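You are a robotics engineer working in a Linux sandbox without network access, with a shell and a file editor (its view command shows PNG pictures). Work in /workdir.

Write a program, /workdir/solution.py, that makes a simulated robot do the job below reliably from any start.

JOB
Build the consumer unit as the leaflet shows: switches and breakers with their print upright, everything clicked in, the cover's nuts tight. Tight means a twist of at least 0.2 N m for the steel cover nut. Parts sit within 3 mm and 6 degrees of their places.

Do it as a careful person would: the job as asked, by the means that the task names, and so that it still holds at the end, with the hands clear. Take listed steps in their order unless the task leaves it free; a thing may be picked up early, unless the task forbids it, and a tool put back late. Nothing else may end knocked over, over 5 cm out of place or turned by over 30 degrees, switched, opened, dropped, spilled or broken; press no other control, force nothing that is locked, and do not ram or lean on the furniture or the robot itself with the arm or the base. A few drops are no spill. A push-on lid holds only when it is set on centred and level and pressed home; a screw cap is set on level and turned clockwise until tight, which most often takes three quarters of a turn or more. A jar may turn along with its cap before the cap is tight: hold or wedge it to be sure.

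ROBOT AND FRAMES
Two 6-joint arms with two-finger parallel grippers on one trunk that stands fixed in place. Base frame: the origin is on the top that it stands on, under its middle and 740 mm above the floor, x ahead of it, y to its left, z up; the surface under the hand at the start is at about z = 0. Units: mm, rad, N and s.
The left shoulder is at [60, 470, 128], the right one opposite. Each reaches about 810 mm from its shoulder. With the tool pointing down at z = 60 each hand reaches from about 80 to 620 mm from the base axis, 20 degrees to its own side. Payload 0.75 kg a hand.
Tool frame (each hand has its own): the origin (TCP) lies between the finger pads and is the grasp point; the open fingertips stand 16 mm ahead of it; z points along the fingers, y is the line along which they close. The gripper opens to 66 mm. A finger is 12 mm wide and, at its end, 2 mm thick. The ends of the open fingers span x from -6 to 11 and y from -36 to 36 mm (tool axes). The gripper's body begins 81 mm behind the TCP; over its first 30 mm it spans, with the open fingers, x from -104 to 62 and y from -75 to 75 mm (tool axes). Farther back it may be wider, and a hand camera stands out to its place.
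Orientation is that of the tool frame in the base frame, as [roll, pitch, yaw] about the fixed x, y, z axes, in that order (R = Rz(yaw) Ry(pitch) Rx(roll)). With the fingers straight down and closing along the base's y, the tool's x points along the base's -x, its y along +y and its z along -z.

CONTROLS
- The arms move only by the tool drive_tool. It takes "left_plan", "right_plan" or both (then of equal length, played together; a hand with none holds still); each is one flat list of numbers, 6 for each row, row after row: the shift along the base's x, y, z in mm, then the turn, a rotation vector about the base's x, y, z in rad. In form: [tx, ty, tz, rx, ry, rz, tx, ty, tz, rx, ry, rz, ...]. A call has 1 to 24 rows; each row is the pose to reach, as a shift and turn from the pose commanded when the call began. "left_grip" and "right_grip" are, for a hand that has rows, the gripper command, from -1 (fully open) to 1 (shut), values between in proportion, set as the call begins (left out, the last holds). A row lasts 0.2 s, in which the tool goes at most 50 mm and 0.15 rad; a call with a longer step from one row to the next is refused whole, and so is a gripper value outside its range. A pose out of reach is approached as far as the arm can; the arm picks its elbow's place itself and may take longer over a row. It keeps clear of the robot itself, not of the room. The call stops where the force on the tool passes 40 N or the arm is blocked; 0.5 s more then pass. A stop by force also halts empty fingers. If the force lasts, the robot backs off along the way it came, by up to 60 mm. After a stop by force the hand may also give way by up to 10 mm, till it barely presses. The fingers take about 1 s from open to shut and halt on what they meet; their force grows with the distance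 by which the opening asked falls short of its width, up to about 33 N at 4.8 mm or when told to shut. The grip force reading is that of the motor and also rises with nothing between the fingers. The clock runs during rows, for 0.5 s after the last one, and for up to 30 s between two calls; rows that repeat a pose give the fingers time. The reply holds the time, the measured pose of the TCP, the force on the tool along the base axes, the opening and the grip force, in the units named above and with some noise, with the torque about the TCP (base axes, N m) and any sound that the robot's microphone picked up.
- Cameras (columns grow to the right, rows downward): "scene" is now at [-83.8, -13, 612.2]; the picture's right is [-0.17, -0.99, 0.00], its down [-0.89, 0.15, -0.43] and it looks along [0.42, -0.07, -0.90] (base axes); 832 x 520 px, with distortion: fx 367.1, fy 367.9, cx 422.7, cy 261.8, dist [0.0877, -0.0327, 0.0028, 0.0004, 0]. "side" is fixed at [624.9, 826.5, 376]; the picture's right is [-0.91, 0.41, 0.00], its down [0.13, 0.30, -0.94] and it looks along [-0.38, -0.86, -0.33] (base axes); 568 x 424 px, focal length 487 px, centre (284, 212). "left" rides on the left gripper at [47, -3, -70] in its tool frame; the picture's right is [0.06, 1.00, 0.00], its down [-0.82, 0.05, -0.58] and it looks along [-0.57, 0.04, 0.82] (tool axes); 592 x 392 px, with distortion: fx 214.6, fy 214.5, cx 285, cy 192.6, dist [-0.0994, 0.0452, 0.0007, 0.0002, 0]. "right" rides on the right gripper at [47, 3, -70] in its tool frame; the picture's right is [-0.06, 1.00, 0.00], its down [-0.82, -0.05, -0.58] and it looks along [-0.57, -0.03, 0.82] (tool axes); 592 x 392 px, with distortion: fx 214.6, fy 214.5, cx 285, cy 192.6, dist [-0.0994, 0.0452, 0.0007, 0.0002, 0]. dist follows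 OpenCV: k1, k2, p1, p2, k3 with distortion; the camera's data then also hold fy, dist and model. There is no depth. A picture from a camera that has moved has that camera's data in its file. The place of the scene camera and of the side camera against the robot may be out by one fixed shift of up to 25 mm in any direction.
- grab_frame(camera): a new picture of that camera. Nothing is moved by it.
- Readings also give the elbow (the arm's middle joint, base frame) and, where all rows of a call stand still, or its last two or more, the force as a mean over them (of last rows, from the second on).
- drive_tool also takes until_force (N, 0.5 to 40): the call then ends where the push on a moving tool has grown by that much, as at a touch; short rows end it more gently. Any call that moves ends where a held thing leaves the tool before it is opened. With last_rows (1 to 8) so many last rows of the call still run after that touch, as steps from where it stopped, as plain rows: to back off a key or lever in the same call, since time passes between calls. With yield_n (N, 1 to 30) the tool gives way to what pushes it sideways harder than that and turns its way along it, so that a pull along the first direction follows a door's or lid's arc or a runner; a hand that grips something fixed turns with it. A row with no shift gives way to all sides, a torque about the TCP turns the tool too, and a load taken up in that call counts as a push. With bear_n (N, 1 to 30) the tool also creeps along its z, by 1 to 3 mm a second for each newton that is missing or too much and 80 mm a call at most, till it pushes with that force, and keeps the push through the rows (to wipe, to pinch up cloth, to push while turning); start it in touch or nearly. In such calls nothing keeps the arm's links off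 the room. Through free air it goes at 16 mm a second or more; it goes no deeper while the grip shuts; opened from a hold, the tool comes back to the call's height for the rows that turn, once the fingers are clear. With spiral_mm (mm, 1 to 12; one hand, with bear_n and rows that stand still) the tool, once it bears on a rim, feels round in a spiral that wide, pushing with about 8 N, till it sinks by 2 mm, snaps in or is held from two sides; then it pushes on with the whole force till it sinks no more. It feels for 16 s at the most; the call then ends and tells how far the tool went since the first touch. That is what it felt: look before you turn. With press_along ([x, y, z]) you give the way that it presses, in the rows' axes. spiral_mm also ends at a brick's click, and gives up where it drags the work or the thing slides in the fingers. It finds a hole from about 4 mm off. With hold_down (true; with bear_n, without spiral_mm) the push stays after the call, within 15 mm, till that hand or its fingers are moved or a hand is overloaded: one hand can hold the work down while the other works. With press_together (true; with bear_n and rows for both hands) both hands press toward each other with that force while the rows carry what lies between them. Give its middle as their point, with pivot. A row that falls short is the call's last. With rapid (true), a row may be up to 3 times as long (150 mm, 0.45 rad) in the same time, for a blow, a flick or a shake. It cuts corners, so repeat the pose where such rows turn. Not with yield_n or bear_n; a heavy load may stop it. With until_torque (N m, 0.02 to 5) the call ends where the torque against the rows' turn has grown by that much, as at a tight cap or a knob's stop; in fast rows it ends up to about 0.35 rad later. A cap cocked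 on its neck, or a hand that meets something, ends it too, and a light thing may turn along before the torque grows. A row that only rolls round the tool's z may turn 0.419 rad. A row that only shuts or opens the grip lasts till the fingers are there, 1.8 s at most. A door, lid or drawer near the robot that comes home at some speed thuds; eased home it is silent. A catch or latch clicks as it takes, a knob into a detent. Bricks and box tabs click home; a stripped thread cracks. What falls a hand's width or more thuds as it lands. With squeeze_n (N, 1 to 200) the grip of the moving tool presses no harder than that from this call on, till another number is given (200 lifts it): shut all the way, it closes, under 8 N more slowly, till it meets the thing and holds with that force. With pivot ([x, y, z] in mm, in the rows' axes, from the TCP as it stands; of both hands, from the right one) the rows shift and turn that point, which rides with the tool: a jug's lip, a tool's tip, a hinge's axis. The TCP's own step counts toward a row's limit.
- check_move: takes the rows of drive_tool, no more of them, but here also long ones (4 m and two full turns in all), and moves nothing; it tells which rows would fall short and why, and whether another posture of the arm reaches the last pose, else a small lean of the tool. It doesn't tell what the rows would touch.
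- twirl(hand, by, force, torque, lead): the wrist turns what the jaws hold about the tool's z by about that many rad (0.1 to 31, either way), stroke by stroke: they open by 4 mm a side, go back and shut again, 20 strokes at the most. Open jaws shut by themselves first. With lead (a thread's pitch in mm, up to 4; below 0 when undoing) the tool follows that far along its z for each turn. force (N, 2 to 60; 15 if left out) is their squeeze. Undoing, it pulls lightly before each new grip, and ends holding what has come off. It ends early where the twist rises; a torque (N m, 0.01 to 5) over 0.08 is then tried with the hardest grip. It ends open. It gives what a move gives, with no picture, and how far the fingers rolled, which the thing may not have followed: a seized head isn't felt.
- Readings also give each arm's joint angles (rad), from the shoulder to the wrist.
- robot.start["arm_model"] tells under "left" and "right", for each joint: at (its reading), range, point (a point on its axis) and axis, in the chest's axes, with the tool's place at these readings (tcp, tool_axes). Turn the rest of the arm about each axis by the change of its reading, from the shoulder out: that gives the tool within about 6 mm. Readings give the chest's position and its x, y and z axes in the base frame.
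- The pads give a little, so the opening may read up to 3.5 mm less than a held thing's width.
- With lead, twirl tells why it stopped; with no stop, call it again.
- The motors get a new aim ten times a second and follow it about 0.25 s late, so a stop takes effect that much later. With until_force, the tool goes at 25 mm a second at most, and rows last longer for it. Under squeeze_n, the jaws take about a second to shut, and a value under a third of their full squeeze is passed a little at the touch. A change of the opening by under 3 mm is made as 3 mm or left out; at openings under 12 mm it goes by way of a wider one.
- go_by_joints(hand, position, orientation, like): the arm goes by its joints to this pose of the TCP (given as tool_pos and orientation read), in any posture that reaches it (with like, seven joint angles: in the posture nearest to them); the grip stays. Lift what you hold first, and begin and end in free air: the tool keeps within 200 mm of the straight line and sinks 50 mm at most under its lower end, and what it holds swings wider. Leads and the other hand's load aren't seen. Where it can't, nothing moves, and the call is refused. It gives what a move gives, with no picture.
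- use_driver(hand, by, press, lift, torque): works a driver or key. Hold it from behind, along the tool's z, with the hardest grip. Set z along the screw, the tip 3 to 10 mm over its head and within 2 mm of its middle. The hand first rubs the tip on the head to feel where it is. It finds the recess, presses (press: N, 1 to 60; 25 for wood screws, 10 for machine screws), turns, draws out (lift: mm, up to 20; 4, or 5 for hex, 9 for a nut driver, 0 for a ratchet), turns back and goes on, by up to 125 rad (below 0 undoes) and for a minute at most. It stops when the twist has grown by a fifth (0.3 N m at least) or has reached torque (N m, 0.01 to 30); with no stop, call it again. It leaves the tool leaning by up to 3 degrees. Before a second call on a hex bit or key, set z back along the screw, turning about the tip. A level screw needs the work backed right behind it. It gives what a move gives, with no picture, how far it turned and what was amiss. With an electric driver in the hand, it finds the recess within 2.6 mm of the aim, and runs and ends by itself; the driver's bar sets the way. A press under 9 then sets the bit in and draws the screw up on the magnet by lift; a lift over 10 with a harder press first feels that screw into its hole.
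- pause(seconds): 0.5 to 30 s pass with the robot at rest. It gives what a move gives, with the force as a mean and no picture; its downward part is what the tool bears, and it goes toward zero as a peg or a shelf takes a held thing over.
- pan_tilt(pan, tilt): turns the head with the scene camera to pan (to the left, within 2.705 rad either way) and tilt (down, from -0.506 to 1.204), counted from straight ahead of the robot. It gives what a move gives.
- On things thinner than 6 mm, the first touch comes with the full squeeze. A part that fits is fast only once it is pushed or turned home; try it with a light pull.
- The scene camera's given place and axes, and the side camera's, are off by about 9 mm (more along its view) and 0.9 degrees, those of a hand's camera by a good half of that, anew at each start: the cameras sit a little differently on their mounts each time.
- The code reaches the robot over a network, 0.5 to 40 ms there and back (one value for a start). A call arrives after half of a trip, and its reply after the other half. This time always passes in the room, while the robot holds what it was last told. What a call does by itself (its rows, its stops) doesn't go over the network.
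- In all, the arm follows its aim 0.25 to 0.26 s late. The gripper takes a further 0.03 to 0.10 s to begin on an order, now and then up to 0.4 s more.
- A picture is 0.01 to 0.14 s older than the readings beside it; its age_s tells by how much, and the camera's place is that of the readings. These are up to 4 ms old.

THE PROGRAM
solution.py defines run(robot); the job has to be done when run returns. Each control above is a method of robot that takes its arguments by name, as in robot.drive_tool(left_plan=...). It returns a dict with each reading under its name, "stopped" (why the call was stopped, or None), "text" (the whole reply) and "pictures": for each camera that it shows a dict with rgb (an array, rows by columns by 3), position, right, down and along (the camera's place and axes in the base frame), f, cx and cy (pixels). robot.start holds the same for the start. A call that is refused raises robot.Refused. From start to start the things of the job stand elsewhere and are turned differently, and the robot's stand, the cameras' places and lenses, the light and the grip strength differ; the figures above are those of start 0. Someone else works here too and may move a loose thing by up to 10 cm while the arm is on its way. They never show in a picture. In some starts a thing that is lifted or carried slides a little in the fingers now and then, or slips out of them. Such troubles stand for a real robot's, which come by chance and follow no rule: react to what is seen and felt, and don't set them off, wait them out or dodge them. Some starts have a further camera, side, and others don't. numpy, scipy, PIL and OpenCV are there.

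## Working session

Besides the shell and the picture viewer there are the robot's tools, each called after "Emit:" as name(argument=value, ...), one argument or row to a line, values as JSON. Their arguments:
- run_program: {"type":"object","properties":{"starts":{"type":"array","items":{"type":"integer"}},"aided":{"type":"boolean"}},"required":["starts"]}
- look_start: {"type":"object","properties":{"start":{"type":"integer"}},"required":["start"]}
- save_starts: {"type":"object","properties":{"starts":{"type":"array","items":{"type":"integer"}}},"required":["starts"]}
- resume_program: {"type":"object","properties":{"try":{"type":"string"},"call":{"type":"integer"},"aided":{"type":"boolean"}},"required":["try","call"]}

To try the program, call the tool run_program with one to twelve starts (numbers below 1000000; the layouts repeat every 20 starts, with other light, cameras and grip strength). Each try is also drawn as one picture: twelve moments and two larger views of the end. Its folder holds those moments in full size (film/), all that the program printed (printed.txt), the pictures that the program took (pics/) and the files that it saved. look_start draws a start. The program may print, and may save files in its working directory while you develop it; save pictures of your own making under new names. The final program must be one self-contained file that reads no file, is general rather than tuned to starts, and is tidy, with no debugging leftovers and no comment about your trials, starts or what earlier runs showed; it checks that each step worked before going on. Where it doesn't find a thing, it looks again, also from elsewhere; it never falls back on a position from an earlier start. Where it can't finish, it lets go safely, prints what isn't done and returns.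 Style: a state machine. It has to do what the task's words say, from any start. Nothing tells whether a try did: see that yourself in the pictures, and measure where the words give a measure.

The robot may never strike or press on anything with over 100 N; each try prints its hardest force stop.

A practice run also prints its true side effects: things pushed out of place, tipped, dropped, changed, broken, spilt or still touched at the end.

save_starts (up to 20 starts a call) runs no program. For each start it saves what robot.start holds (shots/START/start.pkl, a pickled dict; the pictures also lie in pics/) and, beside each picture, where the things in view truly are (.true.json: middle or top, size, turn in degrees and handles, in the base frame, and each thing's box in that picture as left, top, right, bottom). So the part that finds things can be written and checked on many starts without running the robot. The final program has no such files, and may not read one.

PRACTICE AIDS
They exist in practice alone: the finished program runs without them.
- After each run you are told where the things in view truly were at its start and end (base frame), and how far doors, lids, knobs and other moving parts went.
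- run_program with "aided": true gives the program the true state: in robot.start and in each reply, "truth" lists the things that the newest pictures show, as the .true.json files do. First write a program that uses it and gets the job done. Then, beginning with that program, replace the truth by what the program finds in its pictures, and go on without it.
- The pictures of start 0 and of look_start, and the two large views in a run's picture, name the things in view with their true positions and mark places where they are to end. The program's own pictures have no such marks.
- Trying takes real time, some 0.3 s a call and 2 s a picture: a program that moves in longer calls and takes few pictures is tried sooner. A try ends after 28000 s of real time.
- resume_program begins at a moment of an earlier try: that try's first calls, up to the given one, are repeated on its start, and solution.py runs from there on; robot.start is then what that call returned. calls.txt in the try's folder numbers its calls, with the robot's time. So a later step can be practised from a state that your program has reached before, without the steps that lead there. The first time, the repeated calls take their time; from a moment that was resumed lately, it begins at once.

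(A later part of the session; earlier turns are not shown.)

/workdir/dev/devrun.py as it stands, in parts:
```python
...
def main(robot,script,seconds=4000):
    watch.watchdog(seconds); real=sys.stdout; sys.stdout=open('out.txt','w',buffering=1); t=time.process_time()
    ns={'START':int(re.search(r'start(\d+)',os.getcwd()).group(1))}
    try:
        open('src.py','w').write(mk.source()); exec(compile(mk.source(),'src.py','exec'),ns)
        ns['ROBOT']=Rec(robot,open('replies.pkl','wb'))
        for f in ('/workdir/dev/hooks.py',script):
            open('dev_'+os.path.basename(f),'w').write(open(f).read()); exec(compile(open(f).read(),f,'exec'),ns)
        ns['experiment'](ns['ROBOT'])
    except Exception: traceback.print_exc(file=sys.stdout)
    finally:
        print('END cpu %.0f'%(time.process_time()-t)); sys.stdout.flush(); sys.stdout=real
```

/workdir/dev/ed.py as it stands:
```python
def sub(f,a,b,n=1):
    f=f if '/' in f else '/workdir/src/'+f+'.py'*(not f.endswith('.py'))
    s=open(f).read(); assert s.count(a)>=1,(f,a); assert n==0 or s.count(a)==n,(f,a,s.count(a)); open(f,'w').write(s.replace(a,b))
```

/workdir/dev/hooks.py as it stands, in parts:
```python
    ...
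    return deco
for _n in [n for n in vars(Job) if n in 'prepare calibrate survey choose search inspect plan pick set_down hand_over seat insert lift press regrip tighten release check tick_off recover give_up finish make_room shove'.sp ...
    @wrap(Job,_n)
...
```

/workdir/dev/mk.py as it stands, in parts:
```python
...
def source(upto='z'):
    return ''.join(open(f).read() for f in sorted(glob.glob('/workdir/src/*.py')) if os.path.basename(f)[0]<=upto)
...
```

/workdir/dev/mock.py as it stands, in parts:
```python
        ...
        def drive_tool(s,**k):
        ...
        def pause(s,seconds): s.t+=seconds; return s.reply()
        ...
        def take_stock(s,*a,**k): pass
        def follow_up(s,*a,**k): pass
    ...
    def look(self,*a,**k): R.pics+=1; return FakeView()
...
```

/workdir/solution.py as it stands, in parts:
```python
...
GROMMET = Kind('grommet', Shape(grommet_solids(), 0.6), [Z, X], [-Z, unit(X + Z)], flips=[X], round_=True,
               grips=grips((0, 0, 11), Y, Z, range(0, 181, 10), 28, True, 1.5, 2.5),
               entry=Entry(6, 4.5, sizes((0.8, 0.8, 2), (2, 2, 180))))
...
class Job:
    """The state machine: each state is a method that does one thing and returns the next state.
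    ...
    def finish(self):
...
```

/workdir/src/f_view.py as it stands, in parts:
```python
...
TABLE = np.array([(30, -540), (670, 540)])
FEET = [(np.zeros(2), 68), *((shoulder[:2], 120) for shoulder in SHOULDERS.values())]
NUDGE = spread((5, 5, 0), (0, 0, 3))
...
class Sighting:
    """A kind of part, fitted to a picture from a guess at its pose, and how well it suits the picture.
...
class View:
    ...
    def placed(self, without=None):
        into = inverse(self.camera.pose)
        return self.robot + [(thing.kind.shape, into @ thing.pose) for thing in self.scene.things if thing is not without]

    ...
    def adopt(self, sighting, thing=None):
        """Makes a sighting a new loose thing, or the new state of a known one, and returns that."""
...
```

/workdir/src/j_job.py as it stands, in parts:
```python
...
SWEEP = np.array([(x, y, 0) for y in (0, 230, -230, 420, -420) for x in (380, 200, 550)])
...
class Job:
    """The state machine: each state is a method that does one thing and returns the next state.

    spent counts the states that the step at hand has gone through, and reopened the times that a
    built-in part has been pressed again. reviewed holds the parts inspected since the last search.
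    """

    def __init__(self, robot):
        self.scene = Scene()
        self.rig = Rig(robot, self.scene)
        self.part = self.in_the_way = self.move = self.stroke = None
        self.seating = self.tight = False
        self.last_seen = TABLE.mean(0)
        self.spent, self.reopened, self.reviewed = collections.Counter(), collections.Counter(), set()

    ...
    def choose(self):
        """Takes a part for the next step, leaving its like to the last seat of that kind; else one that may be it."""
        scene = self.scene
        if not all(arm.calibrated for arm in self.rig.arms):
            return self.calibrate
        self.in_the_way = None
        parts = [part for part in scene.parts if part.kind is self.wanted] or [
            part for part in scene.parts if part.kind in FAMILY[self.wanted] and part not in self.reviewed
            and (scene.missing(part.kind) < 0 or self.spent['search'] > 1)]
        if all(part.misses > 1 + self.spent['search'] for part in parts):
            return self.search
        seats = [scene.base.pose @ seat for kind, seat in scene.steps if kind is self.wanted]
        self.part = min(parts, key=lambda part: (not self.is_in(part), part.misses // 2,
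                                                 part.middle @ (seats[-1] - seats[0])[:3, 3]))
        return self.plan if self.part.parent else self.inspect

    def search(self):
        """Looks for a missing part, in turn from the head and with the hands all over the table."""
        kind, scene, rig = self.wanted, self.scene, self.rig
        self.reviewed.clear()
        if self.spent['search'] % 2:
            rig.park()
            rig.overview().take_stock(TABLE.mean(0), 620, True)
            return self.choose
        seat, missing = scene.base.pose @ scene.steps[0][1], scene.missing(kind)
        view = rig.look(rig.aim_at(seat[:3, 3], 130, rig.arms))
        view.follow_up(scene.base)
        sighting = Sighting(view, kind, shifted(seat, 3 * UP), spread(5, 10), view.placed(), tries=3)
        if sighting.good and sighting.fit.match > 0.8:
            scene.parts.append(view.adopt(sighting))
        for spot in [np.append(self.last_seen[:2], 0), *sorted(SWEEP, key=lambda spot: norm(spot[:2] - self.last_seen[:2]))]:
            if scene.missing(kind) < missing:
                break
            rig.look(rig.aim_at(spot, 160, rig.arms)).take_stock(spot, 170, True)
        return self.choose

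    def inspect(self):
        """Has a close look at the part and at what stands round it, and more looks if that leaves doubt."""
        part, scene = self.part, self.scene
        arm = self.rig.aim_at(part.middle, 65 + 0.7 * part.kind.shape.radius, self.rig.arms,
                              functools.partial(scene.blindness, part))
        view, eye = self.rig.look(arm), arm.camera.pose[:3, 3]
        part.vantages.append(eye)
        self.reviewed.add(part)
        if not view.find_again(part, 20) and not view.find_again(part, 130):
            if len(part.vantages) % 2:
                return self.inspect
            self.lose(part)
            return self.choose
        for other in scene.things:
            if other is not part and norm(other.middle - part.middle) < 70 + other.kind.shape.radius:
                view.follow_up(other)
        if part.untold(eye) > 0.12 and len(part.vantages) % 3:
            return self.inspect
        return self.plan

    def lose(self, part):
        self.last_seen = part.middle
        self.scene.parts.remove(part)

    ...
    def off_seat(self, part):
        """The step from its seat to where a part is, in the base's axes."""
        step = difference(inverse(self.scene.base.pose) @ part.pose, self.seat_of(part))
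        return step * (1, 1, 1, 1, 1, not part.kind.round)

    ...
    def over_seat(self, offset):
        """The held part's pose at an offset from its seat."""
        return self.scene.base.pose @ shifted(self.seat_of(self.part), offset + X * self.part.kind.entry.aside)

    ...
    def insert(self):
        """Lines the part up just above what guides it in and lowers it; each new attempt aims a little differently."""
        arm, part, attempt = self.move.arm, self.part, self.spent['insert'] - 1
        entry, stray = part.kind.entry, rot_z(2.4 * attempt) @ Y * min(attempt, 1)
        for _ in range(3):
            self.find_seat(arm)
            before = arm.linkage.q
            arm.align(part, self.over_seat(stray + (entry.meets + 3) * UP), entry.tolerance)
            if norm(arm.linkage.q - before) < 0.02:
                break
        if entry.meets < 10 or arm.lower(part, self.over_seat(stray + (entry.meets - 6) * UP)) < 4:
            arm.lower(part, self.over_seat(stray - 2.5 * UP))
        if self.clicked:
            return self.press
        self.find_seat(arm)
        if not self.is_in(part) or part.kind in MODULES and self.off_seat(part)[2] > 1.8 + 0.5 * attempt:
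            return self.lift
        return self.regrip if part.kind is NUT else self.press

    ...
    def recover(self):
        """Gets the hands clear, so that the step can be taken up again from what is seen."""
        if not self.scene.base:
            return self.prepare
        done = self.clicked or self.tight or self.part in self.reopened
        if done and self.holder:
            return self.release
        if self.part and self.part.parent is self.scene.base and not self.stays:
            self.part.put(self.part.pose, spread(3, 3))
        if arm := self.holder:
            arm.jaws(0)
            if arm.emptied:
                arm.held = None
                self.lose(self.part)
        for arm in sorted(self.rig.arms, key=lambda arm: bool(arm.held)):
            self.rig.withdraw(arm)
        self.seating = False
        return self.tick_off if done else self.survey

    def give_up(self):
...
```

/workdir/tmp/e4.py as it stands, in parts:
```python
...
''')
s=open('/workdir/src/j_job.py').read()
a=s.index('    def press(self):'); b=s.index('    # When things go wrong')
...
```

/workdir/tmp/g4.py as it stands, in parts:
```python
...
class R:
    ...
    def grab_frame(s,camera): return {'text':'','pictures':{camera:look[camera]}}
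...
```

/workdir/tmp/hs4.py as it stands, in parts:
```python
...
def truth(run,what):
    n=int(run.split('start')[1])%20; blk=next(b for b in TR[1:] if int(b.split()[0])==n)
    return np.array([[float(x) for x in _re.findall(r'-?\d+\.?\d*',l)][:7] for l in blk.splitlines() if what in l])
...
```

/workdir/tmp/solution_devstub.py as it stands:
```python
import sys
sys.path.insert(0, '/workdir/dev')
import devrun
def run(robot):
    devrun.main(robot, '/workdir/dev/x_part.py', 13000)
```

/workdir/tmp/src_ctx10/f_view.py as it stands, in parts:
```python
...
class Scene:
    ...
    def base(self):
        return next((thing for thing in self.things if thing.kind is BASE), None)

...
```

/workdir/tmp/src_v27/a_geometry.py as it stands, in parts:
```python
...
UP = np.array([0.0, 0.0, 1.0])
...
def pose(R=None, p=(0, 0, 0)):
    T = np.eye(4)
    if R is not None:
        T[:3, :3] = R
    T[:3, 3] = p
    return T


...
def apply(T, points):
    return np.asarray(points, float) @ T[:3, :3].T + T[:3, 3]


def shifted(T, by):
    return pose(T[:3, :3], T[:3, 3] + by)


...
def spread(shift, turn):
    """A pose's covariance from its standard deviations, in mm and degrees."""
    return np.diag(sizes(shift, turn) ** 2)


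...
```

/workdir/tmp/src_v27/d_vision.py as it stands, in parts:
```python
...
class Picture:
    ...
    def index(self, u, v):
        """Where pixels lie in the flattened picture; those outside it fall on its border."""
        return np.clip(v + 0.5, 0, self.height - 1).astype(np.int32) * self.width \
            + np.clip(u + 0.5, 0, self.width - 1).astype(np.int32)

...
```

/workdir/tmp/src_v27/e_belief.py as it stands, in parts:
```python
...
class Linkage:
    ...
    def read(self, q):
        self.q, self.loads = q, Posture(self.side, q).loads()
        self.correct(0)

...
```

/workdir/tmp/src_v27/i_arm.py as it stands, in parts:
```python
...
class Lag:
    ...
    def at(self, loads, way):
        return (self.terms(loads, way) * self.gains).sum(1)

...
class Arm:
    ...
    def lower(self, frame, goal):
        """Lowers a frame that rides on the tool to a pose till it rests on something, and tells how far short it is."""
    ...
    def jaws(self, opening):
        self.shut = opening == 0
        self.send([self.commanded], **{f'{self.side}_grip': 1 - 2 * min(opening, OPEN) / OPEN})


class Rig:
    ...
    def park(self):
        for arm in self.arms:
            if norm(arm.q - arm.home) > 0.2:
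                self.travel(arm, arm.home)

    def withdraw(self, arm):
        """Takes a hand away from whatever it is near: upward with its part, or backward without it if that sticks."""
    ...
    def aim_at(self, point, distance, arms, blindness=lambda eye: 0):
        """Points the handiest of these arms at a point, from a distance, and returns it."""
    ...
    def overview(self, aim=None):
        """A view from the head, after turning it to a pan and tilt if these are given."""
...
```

```bash
cd /workdir; cat > tmp/e28.py <<'EOF'
import sys; sys.path.insert(0,'dev')
from ed import sub
sub('f_view',"FEET = [(np.zeros(2), 68),","FEET = [(np.zeros(2), 85),")
sub('j_job',"""    built-in part has been pressed again. reviewed holds the parts inspected since the last search.
""","""    built-in part has been pressed again. reviewed holds the parts inspected since the last search,
    and unswept the spots that this search has yet to look at.
""")
sub('j_job',"""        self.last_seen = TABLE.mean(0)
""","""        self.last_seen, self.unswept = TABLE.mean(0), []
""")
sub('j_job',"""            return self.search
        seats =""","""            return self.sweep if self.unswept else self.search
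        seats =""")
a=open('src/j_job.py').read()
old=a[a.index("    def search(self):"):a.index("    def inspect(self):")]
new='''    def search(self):
        """Looks for a missing part, in turn from the head and with the hands."""
        self.reviewed.clear()
        if self.spent['search'] % 2:
            self.rig.park()
            self.rig.overview().take_stock(TABLE.mean(0), 620, True)
            return self.choose
        last = np.append(self.last_seen[:2], 0)
        self.unswept = [last, *sorted(SWEEP, key=lambda spot: norm(spot - last))]
        return self.look_in

    def look_in(self):
        """Looks whether a missing part has fallen into its seat."""
        scene, rig, (kind, local) = self.scene, self.rig, self.scene.steps[0]
        if not any(map(self.is_in, scene.parts)):
            view = rig.look(rig.aim_at(apply(scene.base.pose, local[:3, 3]), 130, rig.arms))
            view.follow_up(scene.base)
            seat = scene.base.pose @ local
            sighting = Sighting(view, kind, shifted(seat, 3 * UP), spread(5, 10), view.placed(), tries=3)
            if sighting.good and sighting.fit.match > 0.8 and sighting.pose[2, 3] > seat[2, 3] - 7:
                scene.parts.append(view.adopt(sighting))
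        return self.choose if self.unswept else self.survey

    def sweep(self):
        """Lets the hands look over the table, spot by spot, till a missing part turns up."""
        missing = self.scene.missing(self.wanted)
        while self.unswept and self.scene.missing(self.wanted) >= missing:
            spot = self.unswept.pop(0)
            self.rig.look(self.rig.aim_at(spot, 160, self.rig.arms)).take_stock(spot, 170, True)
        return self.choose

'''
sub('j_job',old,new)
sub('j_job',"""            arm.lower(part, self.over_seat(stray - 2.5 * UP))
        if self.clicked:""","""            arm.lower(part, self.over_seat(stray - 2.5 * UP))
        self.rig.heard_click &= self.off_seat(part)[2] < 8
        if self.clicked:""")
sub('j_job',"""        self.reviewed.clear()
        self.part, self.seating""","""        self.reviewed.clear()
        self.unswept.clear()
        self.part, self.seating""")
sub('j_job',"""        if arm := self.holder:
            arm.jaws(0)
            if arm.emptied:
                arm.held = None
                self.lose(self.part)
        for arm in sorted(self.rig.arms, key=lambda arm: bool(arm.held)):
            self.rig.withdraw(arm)
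        self.seating = False
        return self.tick_off if done else self.survey
""","""        dropped = False
        if arm := self.holder:
            arm.jaws(0)
            if dropped := arm.emptied:
                arm.held, self.unswept = None, []
                self.lose(self.part)
        for arm in sorted(self.rig.arms, key=lambda arm: bool(arm.held)):
            self.rig.withdraw(arm)
        self.seating = False
        return self.tick_off if done else self.look_in if dropped else self.survey
""")
sub('/workdir/dev/hooks.py',"finish make_room shove'","finish make_room shove look_in sweep'")
EOF
python3 tmp/e28.py; cat dev/mock.py | head -150; cat dev/x_part.py; cat dev/plan.json; cat dev/devrun.py
```

```text
"""kinematic mock: python3 dev/mock.py N.. runs the whole job on tmp/sceneN.pkl with oracle vision"""
import os,sys,pickle,time,traceback,io,contextlib
os.environ['OMP_NUM_THREADS']=os.environ['OPENBLAS_NUM_THREADS']='1'
sys.path.insert(0,'/workdir/dev')
import mk,numpy as np
from scipy.spatial.transform import Rotation
def make(N):
    ns={'START':N}; mk.load_src(ns); G=type('G',(),ns); G=type('G',(),{k:staticmethod(v) if callable(v) and not isinstance(v,type) else v for k,v in ns.items() if not k.startswith('__')})
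    start=pickle.load(open(f'/workdir/shots/{N%20}/start.pkl','rb')); rng=np.random.default_rng(N)
    class Robot:
        class Refused(Exception): pass
        def __init__(s):
            s.start=start; s.n=0; s.t=0; s.truth=None; s.pics=0; s.lag=G.Lag(); s.job=None
            s.cmd={a:G.pose(Rotation.from_euler('xyz',start[a+'_orientation']).as_matrix(),start[a+'_tool_pos']) for a in ('left','right')}
            s.q={a:G.joints_for(a,T) for a,T in s.cmd.items()}; s.w={'left':66.,'right':66.}; s.heard=''
        def go(s,a,T):
            aim=G.joints_for(a,T); loads=G.Posture(a,aim).loads()
            lo,hi=aim-s.lag.at(loads,np.ones(6)),aim-s.lag.at(loads,-np.ones(6)); q=np.clip(s.q[a],lo,hi)
            s.q[a]=q+(q!=s.q[a])*rng.normal(size=6)*0.002
        def reply(s):
            s.n+=1; r={'t':s.t,'stopped':None,'text':s.heard,'pictures':{}}; s.heard=''
            for a in s.q:
                T=G.Posture(a,s.q[a]).tool; r.update({a+'_tool_pos':T[:3,3],a+'_orientation':Rotation.from_matrix(T[:3,:3]).as_euler('xyz'),a+'_force':[0,0,0],a+'_ft_torque':[0,0,0],a+'_gripper_width':s.w[a],a+'_grasp_force':0})
            return r
        def drive_tool(s,**k):
            for a in s.q:
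                if a+'_plan' in k:
                    rows=np.reshape(k[a+'_plan'],(-1,6)); T0=last=s.cmd[a]; assert len(rows)<=24
                    for row in rows:
                        T=G.nudged(T0,row); d=G.difference(T,last); assert np.linalg.norm(d[:3])<=50 and np.linalg.norm(d[3:])<=(.15 if np.linalg.norm(d[:3])>1e-6 else .419),d
                        s.go(a,T); last=T
                    s.cmd[a]=last; dt=0.2*len(rows)+.5
                    if a+'_grip' in k:
                        w=(1-k[a+'_grip'])*33; m=s.job.move; dt+=0.5
                        s.w[a]=w if w>1 else (m.taker.grip if m.taker and m.taker.arm.side==a else m.grip).width-1
            s.t+=dt; return s.reply()
        def go_by_joints(s,hand,position,orientation,like):
            s.cmd[hand]=G.pose(Rotation.from_euler('xyz',orientation).as_matrix(),position); s.go(hand,s.cmd[hand]); s.t+=2; return s.reply()
        def twirl(s,**k): s.t+=20; s.w[k['hand']]=34; s.heard='stopped: the twist rose'; return s.reply()
        def pause(s,seconds): s.t+=seconds; return s.reply()
        def pan_tilt(s,**k): s.t+=1; return s.reply()
    R=ns['ROBOT']=Robot(); exec(open('/workdir/dev/hooks.py').read(),ns)
    class FakeView:
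        def __init__(s,*a): pass
        def track(s,*a,**k): return True
        def find_again(s,*a,**k): return True
        def take_stock(s,*a,**k): pass
        def follow_up(s,*a,**k): pass
        def surface(s,*a): return type('S',(),{'match':1})
        def sight(s,*a,**k): return type('S',(),{'good':False})
        def best_way_round(s,a,b): return a
    def look(self,*a,**k): R.pics+=1; return FakeView()
    G.Rig.look=G.Rig.overview=look
    def fakebear(self,f):
        R.t+=1.1; p=R.job.part
        if p.kind.entry.clicks and not self.rig.heard_click and f>10 and (p not in R.job.reopened or R.job.reopened.total()>1): R.heard='heard: snap'; self.jaws(0)
        if p.kind is G.NUT and 'POP' in os.environ and not R.job.reopened and self.rig.latches==13: R.heard='heard: pop'
    G.Arm.bear=fakebear
    G.Arm.wring=lambda self,t: True
    roll=G.Arm.roll
    G.Arm.roll=lambda self,to,*a,**k: roll(self,to,*a,**k) or (to>.5 and R.job.spent['tighten']>2)
    job=R.job=G.Job(R); kinds={k.name:k for f in G.FAMILIES+((G.BENCH,G.BASE),) for k in f}; sc=job.scene
    for name,T in pickle.load(open(f'/workdir/tmp/scene{N}.pkl','rb')):
        if name=='nut' and 'FLIP' in os.environ: T=T@G.NUT.flips[0]
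        th=G.Thing(sc.belief,kinds[name],T,G.spread((.01,.01,5),.01) if kinds[name].entry else G.spread(.01,.01))
        if name in('bench','base'): setattr(sc,name,th)
        elif G.on_table(th.middle): sc.parts.append(th); sc.settle(th)
    def prepare():
        for a in job.rig.arms: a.jump(a.home); a.calibrated=True
        return job.choose
    job.prepare=prepare
    def skip():
        print('SKIP',job.wanted.name); sc.steps.pop(0); job.spent.clear(); job.seating=False
        for a in job.rig.arms:
            if a.held: sc.parts.remove(a.held); a.held=None; R.w[a.side]=66; a.jump(a.home)
        return job.choose if sc.steps else None
    job.search=skip
    if "RECOVER" not in os.environ: job.recover=skip
    return ns,G,job,R
if __name__=='__main__':
    for N in map(int,sys.argv[1:]):
        ns,G,job,R=make(N); buf=io.StringIO(); c=time.process_time()
        with contextlib.redirect_stdout(buf):
            try: job.run()
            except Exception: traceback.print_exc(file=sys.stdout)
        txt=buf.getvalue(); open(f'/workdir/tmp/mock{N}.txt','w').write(txt); line=''
        for l in txt.splitlines():
            if l.startswith('== inspect'): line+=' | '+l.split(None,4)[4][:4]+' '
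            elif l.startswith('   ->'): w=l.split(); line+={'pick':'p','set_down':'d','hand_over':'h','seat':'S'}.get(w[1],w[1])+w[2][0].upper()+l.split('tilt ')[1].split()[0]+' '
            elif l.startswith('== plan') and 'reopen' in l: line+=' REOPEN '
            elif l.startswith(('Setback','SKIP')) or 'Error' in l: line+='<'+l[:70]+'> '
        print(N,'t%.0f calls %d pics %d cpu %.0f'%(R.t,R.n,R.pics,time.process_time()-c),line,flush=True)
"""runs chosen steps first and stops after them; a step that is given up is skipped"""
import json
PLAN=json.load(open('/workdir/dev/plan.json'))
class Stop(BaseException): pass
def experiment(robot):
    job=Job(robot); scene=job.scene; which=PLAN.get(str(START),list(range(17)))
    scene.steps=[STEPS[i] for i in which]+[s for i,s in enumerate(STEPS) if i not in which]; left=17-len(which)
    def on_state(job,name):
        if name!='finish' and (len(scene.steps)<=left or robot.t>PLAN['cap']): raise Stop()
    globals()['ON_STATE']=on_state; give_up=job.give_up
    def skip():
        job.finish=lambda: None; give_up(); del job.finish
        print('SKIP',job.wanted.name); scene.steps.pop(0); job.spent.clear(); job.seating=False
        return job.survey if scene.steps and scene.base else job.finish
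    skip.__name__='give_up'; job.give_up=skip
    try: job.run()
    except Stop: job.finish()
{"cap":600,"11":[4],"31":[4],"12":[4,0]}
"""dev wrapper: runs the src with logging; solution.py is a stub while developing"""
import os,sys,time,pickle,traceback,re
os.environ['OMP_NUM_THREADS']=os.environ['OPENBLAS_NUM_THREADS']='1'
sys.path.insert(0,'/workdir/dev')
import mk,watch
class Rec:
    def __init__(s,robot,f):
        s._r=robot; s.Refused=robot.Refused; s.start=robot.start; s.f=f; s.n=0; s.last=robot.start; s.truth=robot.start.get('truth'); s.t=robot.start.get('t',0); s.dump('start',{},robot.start)
    def dump(s,name,args,reply):
        if s.f is None: return
        r=dict(reply); r['pictures']={c:{k:v for k,v in p.items() if k!='rgb'} for c,p in reply.get('pictures',{}).items()}
        pickle.dump((name,args,r),s.f); s.f.flush()
    def __getattr__(s,name):
        def call(**a):
            try: r=getattr(s._r,name)(**a)
            except s.Refused as e:
                s.dump(name,a,{'refused':str(e)}); raise
            s.n+=1; s.dump(name,a,r); s.truth=r.get('truth') or s.truth
            if 't' in r: s.last=r; s.t=r['t']
            return r
        return call
def main(robot,script,seconds=4000):
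    watch.watchdog(seconds); real=sys.stdout; sys.stdout=open('out.txt','w',buffering=1); t=time.process_time()
    ns={'START':int(re.search(r'start(\d+)',os.getcwd()).group(1))}
    try:
        open('src.py','w').write(mk.source()); exec(compile(mk.source(),'src.py','exec'),ns)
        ns['ROBOT']=Rec(robot,open('replies.pkl','wb'))
        for f in ('/workdir/dev/hooks.py',script):
            open('dev_'+os.path.basename(f),'w').write(open(f).read()); exec(compile(open(f).read(),f,'exec'),ns)
        ns['experiment'](ns['ROBOT'])
    except Exception: traceback.print_exc(file=sys.stdout)
    finally:
        print('END cpu %.0f'%(time.process_time()-t)); sys.stdout.flush(); sys.stdout=real
```

```bash
cd /workdir; python3 - <<'EOF'
import re,numpy as np
T=open('tmp/truth.txt').read().split('--- start ')
rs=[]
for b in T[1:]:
    for l in b.splitlines()[1:]:
        v=re.findall(r'-?\d+\.?\d*',l)
        if len(v)>=7:
            try: rs.append((np.hypot(float(v[-7]),float(v[-6])),l[:90]))
            except: pass
print(T[1][:900])
rs.sort(); print(*rs[:5],sep='\n')
EOF
ls runs/028_start217 runs/028_start224; cat runs/028_start217/printed.txt; cat runs/028_start224/printed.txt
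```

```text
0
   black trip switch [531.0, 280.0, 27.0] [35.0, 82.0, 74.0] 68.0 90 [9.0, 44.0] 
   blue breaker [310.0, 354.0, 46.0] [17.0, 82.0, 74.0] -89.0 0 [9.0, 83.0] 
   blue breaker [313.0, 204.0, 46.0] [17.0, 82.0, 74.0] -89.0 0 [9.0, 83.0] 
   blue neutral bar [175.0, 149.0, 15.0] [80.0, 12.0, 25.0] -49.0 90 [9.0, 21.0] 
   cable grommet [436.0, 289.0, 20.0] [28.0, 28.0, 21.0] 113.0 0 [9.0, 30.0] 
   cable grommet [493.0, 415.0, 14.0] [28.0, 28.0, 21.0] -176.0 90 [-3.0, 30.0] 
   consumer unit base [367.0, -35.0, 52.0] [280.0, 160.0, 85.0] -89.0 0 [9.0, 94.0] 
   green breaker [311.0, 304.0, 46.0] [17.0, 82.0, 74.0] -89.0 0 [9.0, 83.0] 
   green breaker [438.0, 211.0, 46.0] [17.0, 82.0, 74.0] -89.0 0 [9.0, 83.0] 
   green earth bar [174.0, 14.0, 15.0] [80.0, 12.0, 25.0] 79.0 90 [9.0, 21.0] 
   grey blanking module [420.0, -227.0, 18.0] [17.0, 82.0, 66.0] -128.0 90 [9.0, 26.0] 
   orange bus
(np.float64(39.59797974644666), '   cable grommet [137.0, 165.0, 14.0] [28.0, 28.0, 21.0] -83.0 90 [-6.0, 33.0] ')
(np.float64(39.59797974644666), '   cable grommet [156.0, -98.0, 11.0] [28.0, 28.0, 21.0] 19.0 180 [0.0, 21.0] ')
(np.float64(39.59797974644666), '   cable grommet [183.0, 357.0, 14.0] [28.0, 28.0, 21.0] 95.0 90 [-2.0, 30.0] ')
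(np.float64(39.59797974644666), '   cable grommet [190.0, 225.0, 20.0] [28.0, 28.0, 21.0] 33.0 0 [9.0, 30.0] ')
(np.float64(39.59797974644666), '   cable grommet [193.0, 278.0, 13.0] [28.0, 28.0, 21.0] 54.0 24 [-5.0, 30.0] ')
runs/028_start217:
calls.txt
film
film.png
pics
printed.txt
solution.py

runs/028_start224:
calls.txt
film
film.png
pics
printed.txt
solution.py
Setback at 57 s: the left arm stopped: stopped in row 11 (left hand): the held thing left the tool; the commanded pose is now the measured one
Not done: grommet, busbar, earth bar, neutral bar, main switch, trip switch, yellow breaker, yellow breaker, blue breaker, blue breaker, green breaker, green breaker, blanking module, cover, nut, nut
Setback at 256 s: no way was found to move the grommet
Setback at 348 s: no way was found to move the grommet
Setback at 414 s: the grommet is not home
Not done: grommet, busbar, earth bar, neutral bar, main switch, trip switch, yellow breaker, yellow breaker, blue breaker, blue breaker, green breaker, green breaker, blanking module, cover, nut, nut
```

```bash
cd /workdir; export OMP_NUM_THREADS=1 OPENBLAS_NUM_THREADS=1; python3 - <<'EOF'
import re,numpy as np
T=open('tmp/truth.txt').read().split('--- start ')
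rs=[]
for b in T[1:]:
    for l in b.splitlines()[1:]:
        v=re.findall(r'-?\d+\.?\d*',l)
        if len(v)>=7: rs.append((round(float(np.hypot(float(v[0]),float(v[1])))),l[:70]))
rs.sort(); print(*rs[:5],sep='\n')
EOF
python3 dev/mock.py 16 3; grep -n "" runs/028_start217/calls.txt | sed -n 20,50p | cut -c1-150
```

```text
(152, '   blue neutral bar [151.0, -21.0, 14.0] [80.0, 12.0, 25.0] 44.0 82 [0')
(175, '   green earth bar [174.0, 14.0, 15.0] [80.0, 12.0, 25.0] 79.0 90 [9.0')
(179, '   green earth bar [168.0, 63.0, 15.0] [80.0, 12.0, 25.0] 175.0 90 [9.')
(184, '   cable grommet [156.0, -98.0, 11.0] [28.0, 28.0, 21.0] 19.0 180 [0.0')
(193, '   blue neutral bar [190.0, 32.0, 12.0] [80.0, 12.0, 25.0] -110.0 108 ')
16 t1156 calls 545 pics 261 cpu 31  | grom pL15 SL0  | grom pL0 dL0 pR0 SR0  | busb pR1 SR0  | eart pR0 SR0  | neut pR17 hR51 SL15  | main  | main  | main pL0 dL0 pL45 dL45 pL0 SL0  | trip  | trip  | trip pL12 dL0 pL30 dL60 pR15 SR15  | yell pL0 dL0 pR15 SR15  | yell pL0 dL0 pR15 SR15  | blue pL0 dL1 pR15 SR15  | blue pL0 dL0 pR15 SR15  | gree pL0 dL0 pR15 SR16  | gree pL0 dL0 pR15 SR15  | blan pR0 SR0  | cove pR0 SR0  | nut pL13 SL0  | nut pR6 SR0 
3 t1182 calls 542 pics 256 cpu 33  | grom pL1 SL0  | grom pL0 dL0 pR0 SR0  | busb pR2 SR0  | eart pL16 hL43 SR0  | neut pL13 hL42 SR15  | main pL33 dL45 pR15 SR15  | trip pL46 dL45 pR15 SR15  | yell pL0 dL0 pR15 SR15  | yell pL0 dL0 pR15 SR15  | blue pL1 dL0 pR0 SR0  | blue pL0 dL0 pR0 SR0  | gree pL0 dL0 pR0 SR0  | gree pL0 dL0 pR0 SR0  | blan pR45 dR45 pR0 SR0  | cove pR0 SR0  | nut pL0 SL0  | nut pR0 SR0 
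20:20 43.9 s grab_frame
21:21 44.9 s drive_tool
22:22 45.8 s drive_tool
23:23 46.7 s drive_tool
24:24 49.8 s drive_tool
25:25 49.8 s grab_frame
26:26 53.2 s drive_tool
27:27 53.2 s grab_frame
28:28 56.6 s drive_tool
29:29 57.4 s drive_tool
30:30 58.1 s go_by_joints
31:31 61.6 s drive_tool
32:32 61.6 s grab_frame
33:33 65.0 s drive_tool
34:34 66.5 s drive_tool
35:35 66.5 s grab_frame
36:36 70.1 s drive_tool
37:37 70.1 s grab_frame
38:38 71.1 s drive_tool
39:39 73.4 s drive_tool
40:40 73.4 s grab_frame
41:41 74.9 s drive_tool
42:42 74.9 s grab_frame
43:43 75.8 s drive_tool
44:44 77.0 s drive_tool
45:45 79.9 s drive_tool
46:46 79.9 s grab_frame
47:47 83.1 s drive_tool
48:48 83.1 s grab_frame
49:49 86.1 s drive_tool
50:50 86.1 s grab_frame
```

```bash
cd /workdir; cp tmp/solution_devstub.py solution.py; echo '{"cap":700,"217":[0,1],"224":[0,1]}' > dev/plan.json
```

```text
(no output)
```

Emit:
run_program(
  starts=[217,224],
)

```text
start 217: the program ran to its end; ended at 151 s after 91 calls; force stops 0; side effects: none; picture: runs/029_start217/film.png
truly, at the start (base frame, mm): consumer unit base middle [422.0, 9.0, 52.0], turned -90.0 degrees; orange busbar middle [282.0, -81.0, 16.0], turned -90.0 degrees; white front cover middle [317.0, -345.0, 43.0], turned 163.0 degrees; cable grommet middle [539.0, 398.0, 20.0], turned 117.0 degrees; cable grommet middle [450.0, 402.0, 20.0], turned 61.0 degrees; blue neutral bar middle [226.0, 124.0, 15.0], turned 81.0 degrees; green earth bar middle [208.0, -169.0, 13.0], turned -61.0 degrees; red main switch middle [214.0, 324.0, 27.0], turned -180.0 degrees; black trip switch middle [503.0, 333.0, 27.0], turned -100.0 degrees; yellow breaker middle [371.0, 299.0, 46.0], turned -90.0 degrees;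 yellow breaker middle [371.0, 199.0, 46.0], turned -90.0 degrees; blue breaker middle [370.0, 399.0, 46.0], turned -90.0 degrees; blue breaker middle [371.0, 249.0, 46.0], turned -90.0 degrees; green breaker middle [370.0, 349.0, 46.0], turned -90.0 degrees; green breaker middle [496.0, 254.0, 46.0], turned -90.0 degrees; grey blanking module middle [502.0, -196.0, 18.0], turned 167.0 degrees
truly, at the end (base frame, mm): consumer unit base middle [422.0, 9.0, 52.0], turned -90.0 degrees; orange busbar middle [282.0, -81.0, 16.0], turned -90.0 degrees; white front cover middle [317.0, -345.0, 43.0], turned 163.0 degrees; cable grommet middle [370.0, -99.0, 25.0], turned 42.0 degrees; cable grommet middle [369.0, 117.0, 25.0], turned 25.0 degrees; blue neutral bar middle [226.0, 124.0, 15.0], turned 81.0 degrees; green earth bar middle [208.0, -169.0, 13.0], turned -61.0 degrees; red main switch middle [214.0, 324.0, 27.0], turned -180.0 degrees; black trip switch middle [503.0, 333.0, 27.0], turned -100.0 degrees; yellow breaker middle [371.0, 299.0, 46.0], turned -90.0 degrees; yellow breaker middle [371.0, 199.0, 46.0], turned -90.0 degrees; blue breaker middle [370.0, 399.0, 46.0], turned -90.0 degrees; blue breaker middle [371.0, 249.0, 46.0], turned -90.0 degrees; green breaker middle [370.0, 349.0, 46.0], turned -90.0 degrees; green breaker middle [496.0, 254.0, 46.0], turned -90.0 degrees; grey blanking module middle [502.0, -196.0, 18.0], turned 168.0 degrees

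start 224: the program ran to its end; ended at 167 s after 98 calls; force stops 0; side effects: none; picture: runs/029_start224/film.png
truly, at the start (base frame, mm): consumer unit base middle [363.0, 52.0, 52.0], turned -91.0 degrees; orange busbar middle [222.0, -36.0, 16.0], turned -91.0 degrees; white front cover middle [360.0, -348.0, 43.0], turned -104.0 degrees; cable grommet middle [190.0, 225.0, 20.0], turned 33.0 degrees; cable grommet middle [137.0, 165.0, 14.0], turned -83.0 degrees; blue neutral bar middle [151.0, -21.0, 14.0], turned 44.0 degrees; green earth bar middle [168.0, 63.0, 15.0], turned 175.0 degrees; red main switch middle [505.0, 491.0, 25.0], turned 89.0 degrees; black trip switch middle [422.0, 482.0, 27.0], turned 87.0 degrees; yellow breaker middle [317.0, 342.0, 46.0], turned -91.0 degrees; yellow breaker middle [316.0, 242.0, 46.0], turned -91.0 degrees; blue breaker middle [318.0, 442.0, 46.0], turned -91.0 degrees; blue breaker middle [316.0, 292.0, 46.0], turned -91.0 degrees; green breaker middle [318.0, 392.0, 46.0], turned -91.0 degrees; green breaker middle [441.0, 296.0, 46.0], turned -91.0 degrees; grey blanking module middle [393.0, -150.0, 18.0], turned -110.0 degrees
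truly, at the end (base frame, mm): consumer unit base middle [363.0, 52.0, 52.0], turned -91.0 degrees; orange busbar middle [222.0, -36.0, 16.0], turned -91.0 degrees; white front cover middle [360.0, -348.0, 43.0], turned -104.0 degrees; cable grommet middle [313.0, 160.0, 25.0], turned 70.0 degrees; cable grommet middle [310.0, -55.0, 25.0], turned 36.0 degrees; blue neutral bar middle [151.0, -20.0, 14.0], turned 44.0 degrees; green earth bar middle [168.0, 63.0, 15.0], turned 175.0 degrees; red main switch middle [505.0, 492.0, 25.0], turned 89.0 degrees; black trip switch middle [422.0, 482.0, 27.0], turned 87.0 degrees; yellow breaker middle [317.0, 342.0, 46.0], turned -91.0 degrees; yellow breaker middle [316.0, 242.0, 46.0], turned -91.0 degrees; blue breaker middle [318.0, 442.0, 46.0], turned -91.0 degrees; blue breaker middle [316.0, 292.0, 46.0], turned -91.0 degrees; green breaker middle [318.0, 392.0, 46.0], turned -91.0 degrees; green breaker middle [441.0, 296.0, 46.0], turned -91.0 degrees; grey blanking module middle [393.0, -150.0, 18.0], turned -110.0 degrees
```

```bash
cd /workdir; python3 -c "import sys; sys.path.insert(0,'dev'); import mk; open('solution.py','w').write(mk.source())"; grep -v "^   align\|^   track\|^   lower" runs/029_start217/out.txt | cut -c1-170 | sed -n 1,200p | grep -v "adopt.*\(breaker\|switch\|bar\|cover\|nut\|blank\)" | head -80; echo ------; grep "^==\|Setback\|grommet m" runs/029_start224/out.txt | cut -c1-120 | head -50
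```

```text
== prepare  #0 t0 
   adopt #4 bench m0.81 c0.80 n588 [501.6  15.8 135.9] 
   adopt #4 base m0.92 c0.94 n463 [441.2  15.3  51.5] 
   adopt #4 grommet m0.87 c0.89 n16 [553.2 405.8  19.5] 
   adopt #4 grommet m0.94 c0.90 n17 [461.0 405.7  23.1] 
   cpu 4.5
== choose  #4 t6 
== calibrate  #4 t6 
   fingers m0.95 [2.0 2.6 -4.1|-0.1 0.2 0.4]
== choose  #6 t14 
== calibrate  #6 t14 
   fingers m0.95 [1.2 -3.6 -2.7|0.6 0.0 -0.0]
== choose  #9 t22 
== inspect  #9 t22 grommet
   adopt #12 grommet m0.85 c0.95 n69 [451.0 408.3  19.4] 
== plan  #12 t31 grommet
   -> pick left grip z [ 0.0  0.0 -1.0] w 28 tilt 0 at [453.4 409.4  35.9] tight 7.1 q [ -9.0  17.0 106.0   0.0  57.0 -61.0]
== pick  #12 t31 grommet
   shut 26.2
== plan  #23 t48 grommet
   -> seat left grip z [ 0.0 -0.0 -1.0] w 28 tilt 1 at [377.0 121.3  40.5] tight 6.1 q [-48.0  28.0  86.0   1.0  64.0 -65.0]
== seat  #23 t48 grommet
== insert  #26 t54 grommet
   is_in True [0.4 0.5 1.4|0.0 -0.1 -0.0] 
== press  #32 t59 grommet
   bear 20 read [ 1.5 -1.7 20.6] |21| moved [-0.2 -0.0 -0.3] 
   !! #34 drive_tool  ['heard: snap']
   bear 27 read [ 1.3 -2.7 26.0] |26| moved [-0.2  0.6 -1.1] 
   bear 2 read [-2.9  1.3  3.1] |4| moved [0.0 0.0 0.2] 
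== release  #35 t63 grommet
== check  #37 t66 grommet
== tick_off  #38 t66 
   BUILT grommet [0.2 0.3 -0.7|-0.3 -1.3 0.8] 
== survey  #38 t66 
== choose  #40 t70 
== inspect  #40 t70 grommet
   adopt #43 grommet m0.90 c0.96 n76 [542.2 402.7  19.5] 
== plan  #43 t75 grommet
   -> pick left grip z [-0.3  0.0 -0.9] w 28 tilt 20 at [548.0 408.6  34.0] tight 9.0 q [ -1.0  43.0  63.0 -14.0  88.0 -44.0]
== pick  #43 t75 grommet
   shut 26.2
== plan  #55 t92 grommet
   -> set_down left grip z [-0.3  0.0 -0.9] w 28 tilt 18 at [166.3 -58.3  25.7] tight 9.5 q [-72.0  44.0  63.0 -19.0  75.0 -83.0]
== set_down  #55 t92 grommet
== plan  #63 t108 grommet
   -> pick right grip z [ 0.0  0.0 -1.0] w 28 tilt 0 at [159.4 -57.9  27.0] tight 11.0 q [ 76.0  22.0 100.0  -0.0  58.0  -4.0]
== pick  #63 t108 grommet
   shut 26.2
== plan  #75 t128 grommet
   -> seat right grip z [-0.0 -0.0 -1.0] w 28 tilt 1 at [378.0 -95.4  40.9] tight 5.9 q [49.0 32.0 79.0  1.0 68.0 18.0]
== seat  #75 t128 grommet
== insert  #78 t134 grommet
   is_in True [-0.4 0.4 1.8|0.2 -0.1 0.0] 
== press  #85 t141 grommet
   !! #86 drive_tool  ['heard: snap']
   bear 20 read [ 0.0  1.8 18.4] |18| moved [-0.3 -0.5 -1.0] 
   bear 2 read [-0.8  0.7  2.4] |3| moved [-0.1  0.1 -0.0] 
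== release  #87 t144 grommet
== check  #89 t147 grommet
== tick_off  #90 t147 
   BUILT grommet [-0.2 0.3 -0.1|0.0 -0.3 0.1] 
== finish  #90 t147 
END cpu 17
------
== prepare  #0 t0 
   adopt #4 grommet m0.96 c0.90 n27 [212.7 225.7  19.5] 
   adopt #4 grommet m0.95 c0.75 n24 [160.6 165.9  14.1] 
== choose  #4 t5 
== calibrate  #4 t5 
== choose  #6 t13 
== calibrate  #6 t13 
== choose  #9 t20 
== inspect  #9 t20 grommet
   adopt #12 grommet m0.97 c0.92 n85 [198.2 227.1  19.5] 
== plan  #12 t27 grommet
== pick  #12 t27 grommet
   track #14 grommet m0.97 c0.94 n87 [0.2 -0.1 0.6|-0.2 -0.1 -0.3] 
   track #17 grommet m0.96 c0.96 n110 [-0.4 0.0 0.0|0.2 -0.0 0.6] 
   track #19 grommet m0.95 c0.96 n118 [-0.1 0.1 0.1|0.1 -0.1 -0.3] 
   track #23 grommet m0.95 c0.96 n89 [-1.1 0.0 -0.5|0.4 -0.2 0.0] 
== plan  #23 t41 grommet
== seat  #23 t41 grommet
   track #25 grommet m0.96 c0.97 n90 [0.0 0.0 -0.1|-0.2 -0.7 -0.1] 
== insert  #26 t47 grommet
   track #27 grommet m0.95 c0.98 n89 [0.2 0.0 -0.0|0.0 -0.5 0.0] 
   track #31 grommet m0.94 c0.99 n88 [0.0 -0.0 0.0|-0.2 0.0 0.1] 
== press  #31 t51 grommet
== release  #34 t55 grommet
== check  #36 t59 grommet
   track #37 grommet m0.95 c0.97 n85 [-0.5 -0.1 -0.3|-0.5 0.6 1.0] 
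== tick_off  #37 t59 
== survey  #37 t59 
== choose  #39 t63 
== inspect  #39 t63 grommet
   flipped grommet m0.94 3981 -> grommet m0.95 1878
   adopt #43 grommet m0.95 c0.85 n54 [143.8 166.6  14.0] 
== inspect  #43 t76 grommet
   adopt #46 grommet m0.94 c0.90 n63 [147.7 166.1  14.0] 
== plan  #46 t84 grommet
== pick  #46 t84 grommet
   track #48 grommet m0.94 c0.85 n101 [1.3 0.4 0.5|0.4 -0.2 -0.1] 
   track #51 grommet m0.92 c0.81 n97 [0.0 -0.1 0.2|-0.0 0.2 0.1] 
   track #53 grommet m0.89 c0.79 n88 [-0.1 -0.2 -0.3|-0.2 0.3 0.0] 
   track #58 grommet m0.90 c0.94 n65 [0.0 -0.1 -0.4|-0.2 -0.2 0.1] 
== plan  #58 t102 grommet
== set_down  #58 t102 grommet
   track #60 grommet m0.96 c0.95 n82 [-0.0 0.1 -0.1|0.2 0.1 0.3] 
   track #66 grommet m0.98 c0.93 n84 [0.2 0.2 0.0|0.4 -0.1 2.2] 
== plan  #66 t119 grommet
== pick  #66 t119 grommet
   track #68 grommet m0.98 c0.94 n70 [0.1 0.2 0.4|0.2 -0.1 -0.3] 
   track #71 grommet m0.95 c0.96 n91 [0.2 0.4 0.0|0.1 -0.1 0.7] 
   track #74 grommet m0.95 c0.96 n104 [-0.2 -0.3 -0.1|0.1 0.1 -0.1] 
   track #78 grommet m0.95 c0.95 n83 [0.4 0.1 -0.8|0.3 0.6 -0.3] 
```

```bash
cd /workdir; cat > dev/x_lookin.py <<'EOF'
"""resumed after a drop into the seat: look_in on a filled seat, then on an empty one, then a sweep"""
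class Stop(BaseException): pass
def experiment(robot):
    st=dict(robot.pause(seconds=0.5)); st['pictures']={s:robot.grab_frame(camera=s)['pictures'][s] for s in ('left','right')}
    robot.start=st
    robot.drive_tool(left_plan=[0,0,40,0,0,0,0,0,80,0,0,0,0,0,120,0,0,0,0,0,120,0,0,0])
    robot.drive_tool(left_plan=[0,0,0,0,0,0],left_grip=-1)
    job=Job(robot); scene=job.scene; done=set()
    def on_state(job,name):
        if name!='finish' and (len(scene.steps)<=15 or robot.t>600): raise Stop()
    globals()['ON_STATE']=on_state
    inspect=job.inspect
    def divert():
        n=len(scene.steps)
        if n in done: return inspect()
        done.add(n)
        if n==16:
            scene.parts[:]=[p for p in scene.parts if p.kind is not GROMMET]; job.spent['search']=1; return job.search
        return job.look_in
    divert.__name__='inspect'; job.inspect=divert
    try: job.run()
    except Stop: job.finish()
EOF
sed 's/x_part/x_lookin/' tmp/solution_devstub.py > solution.py
```

```text
(no output)
```

Emit:
resume_program(
  try="028_start217",
  call=28,
)

```text
start 217: the program ran to its end; ended at 212 s after 98 calls; force stops 0; side effects: none; picture: runs/030_start217/film.png
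truly, at the start (base frame, mm): consumer unit base middle [422.0, 9.0, 52.0], turned -90.0 degrees; orange busbar middle [282.0, -81.0, 16.0], turned -90.0 degrees; white front cover middle [317.0, -345.0, 43.0], turned 163.0 degrees; cable grommet middle [539.0, 398.0, 20.0], turned 117.0 degrees; cable grommet middle [450.0, 402.0, 20.0], turned 61.0 degrees; blue neutral bar middle [226.0, 124.0, 15.0], turned 81.0 degrees; green earth bar middle [208.0, -169.0, 13.0], turned -61.0 degrees; red main switch middle [214.0, 324.0, 27.0], turned -180.0 degrees; black trip switch middle [503.0, 333.0, 27.0], turned -100.0 degrees; yellow breaker middle [371.0, 299.0, 46.0], turned -90.0 degrees; yellow breaker middle [371.0, 199.0, 46.0], turned -90.0 degrees; blue breaker middle [370.0, 399.0, 46.0], turned -90.0 degrees; blue breaker middle [371.0, 249.0, 46.0], turned -90.0 degrees; green breaker middle [370.0, 349.0, 46.0], turned -90.0 degrees; green breaker middle [496.0, 254.0, 46.0], turned -90.0 degrees; grey blanking module middle [502.0, -196.0, 18.0], turned 167.0 degrees
truly, at the end (base frame, mm): consumer unit base middle [421.0, 9.0, 52.0], turned -90.0 degrees; orange busbar middle [282.0, -81.0, 16.0], turned -90.0 degrees; white front cover middle [317.0, -345.0, 43.0], turned 163.0 degrees; cable grommet middle [370.0, -99.0, 25.0], turned -180.0 degrees; cable grommet middle [369.0, 117.0, 25.0], turned 71.0 degrees; blue neutral bar middle [226.0, 124.0, 15.0], turned 81.0 degrees; green earth bar middle [208.0, -169.0, 13.0], turned -61.0 degrees; red main switch middle [214.0, 324.0, 27.0], turned -180.0 degrees; black trip switch middle [503.0, 333.0, 27.0], turned -100.0 degrees; yellow breaker middle [371.0, 299.0, 46.0], turned -90.0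 degrees; yellow breaker middle [371.0, 199.0, 46.0], turned -90.0 degrees; blue breaker middle [370.0, 399.0, 46.0], turned -90.0 degrees; blue breaker middle [371.0, 249.0, 46.0], turned -90.0 degrees; green breaker middle [370.0, 349.0, 46.0], turned -90.0 degrees; green breaker middle [496.0, 254.0, 46.0], turned -90.0 degrees; grey blanking module middle [502.0, -196.0, 18.0], turned 168.0 degrees
```

```bash
cd /workdir; python3 -c "import sys; sys.path.insert(0,'dev'); import mk; open('solution.py','w').write(mk.source())"; grep -v "^   align\|^   track\|^   lower" runs/030_start217/out.txt | cut -c1-150 | grep -v "adopt.*\(breaker\|switch\|bar\|cover\|nut\|blank\)" | head -80
```

```text
== prepare  #5 t62 
   adopt #9 bench m0.81 c0.81 n587 [501.3  16.3 135.9] 
   adopt #9 base m0.91 c0.95 n460 [440.9  15.6  51.5] 
   adopt #9 grommet m0.86 c0.89 n16 [553.1 406.4  19.5] 
   cpu 6.4
== choose  #9 t66 
== calibrate  #9 t66 
   fingers m0.96 [1.9 2.5 -4.2|-0.1 0.3 0.3]
== choose  #11 t76 
== calibrate  #11 t76 
   fingers m0.93 [0.8 -3.2 -2.8|0.6 0.0 0.0]
== choose  #14 t83 
== look_in  #14 t83 grommet
   adopt #17 grommet m0.95 c0.95 n60 [375.9 120.2  24.4] 
== survey  #17 t90 
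== choose  #18 t90 
== inspect  #18 t90 grommet
   adopt #20 grommet m0.94 c0.96 n74 [375.7 120.7  23.2] 
== plan  #20 t94 grommet
   -> pick left grip z [ 0.0  0.0 -1.0] w 28 tilt 1 at [378.1 120.5  41.2] tight 6.7 q [-48.0  28.0  86.0   0.0  65.0 -48.0]
== pick  #20 t94 grommet
   shut 26.2
   is_in True [0.5 -0.0 1.0|-0.0 -0.2 -0.0] 
== press  #29 t105 grommet
   bear 20 read [ 0.3 -2.5 19.3] |19| moved [-0.2  0.1 -0.3] 
   !! #31 drive_tool  ['heard: snap']
   bear 29 read [ 3.3 -3.7 29.2] |30| moved [ 0.4  0.2 -1.2] 
   bear 2 read [-6.1  6.7  1.9] |9| moved [0.0 0.0 0.2] 
== release  #32 t108 grommet
== check  #34 t112 grommet
== tick_off  #35 t112 
   BUILT grommet [0.2 -0.0 -0.1|-0.7 -0.2 0.8] 
== survey  #35 t112 
== choose  #36 t112 
== search  #36 t112 
== look_in  #36 t112 grommet
== choose  #39 t119 
== inspect  #39 t119 nut
== plan  #41 t122 nut
   -> pick left grip z [ 0.0  0.0 -1.0] w 28 tilt 1 at [378.5 120.3  41.3] tight 6.6 q [-48.0  29.0  85.0  -0.0  65.0 -47.0]
== choose  #41 t122 
== inspect  #41 t122 nut
== plan  #43 t125 nut
   -> pick left grip z [ 0.0  0.0 -1.0] w 28 tilt 1 at [378.5 120.3  41.3] tight 6.6 q [-48.0  29.0  85.0  -0.0  65.0 -47.0]
== choose  #43 t125 
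== sweep  #43 t125 nut
   adopt #67 grommet m0.85 c0.97 n54 [543.3 399.4  23.0] 
== choose  #67 t164 
== inspect  #67 t164 grommet
   flipped grommet m0.78 1268 -> grommet m0.82 2780
   adopt #69 grommet m0.82 c0.92 n70 [541.9 402.1  19.4] 
== plan  #69 t168 grommet
   -> pick left grip z [-0.3  0.0 -0.9] w 28 tilt 20 at [543.2 404.7  35.6] tight 8.9 q [ -1.0  39.0  71.0 -18.0  81.0 124.0]
== pick  #69 t168 grommet
   shut 26.2
== plan  #81 t183 grommet
   -> seat left grip z [-0.4 -0.0 -0.9] w 28 tilt 21 at [374.1 -93.7  40.1] tight 2.0 q [-61.0  53.0  43.0   1.0  63.0  -2.0]
== seat  #81 t183 grommet
== insert  #84 t192 grommet
   is_in True [0.0 -0.3 2.6|0.1 -0.4 0.0] 
== press  #92 t199 grommet
   !! #93 drive_tool  ['heard: snap']
   bear 20 read [  7.8 -14.1  16.7] |23| moved [-0.3  0.7 -1.3] 
   bear 2 read [ 5.8 -9.1  4.4] |12| moved [-0.0  0.1  0.1] 
== release  #94 t202 grommet
== check  #96 t206 grommet
== tick_off  #97 t206 
   BUILT grommet [0.8 -0.2 0.1|-1.6 -1.3 1.4] 
== finish  #97 t206 
END cpu 21
```

```bash
cd /workdir; ls runs/028_start212/film; python3 -c "
from PIL import Image
im=Image.open('runs/028_start212/film.png'); print(im.size)
import glob
for f in sorted(glob.glob('runs/028_start212/film/*'))[-3:]: print(f,Image.open(f).size)
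"; ls runs/028_start212/pics | tail -4
```

```text
00_0s.png
01_54s.png
02_128s.png
03_197s.png
04_358s.png
05_515s.png
06_651s.png
07_733s.png
08_927s.png
09_1085s.png
10_1288s.png
11_1423s.png
(1280, 1000)
runs/028_start212/film/09_1085s.png (640, 400)
runs/028_start212/film/10_1288s.png (640, 400)
runs/028_start212/film/11_1423s.png (640, 400)
976_right.json
976_right.png
989_right.json
989_right.png
```

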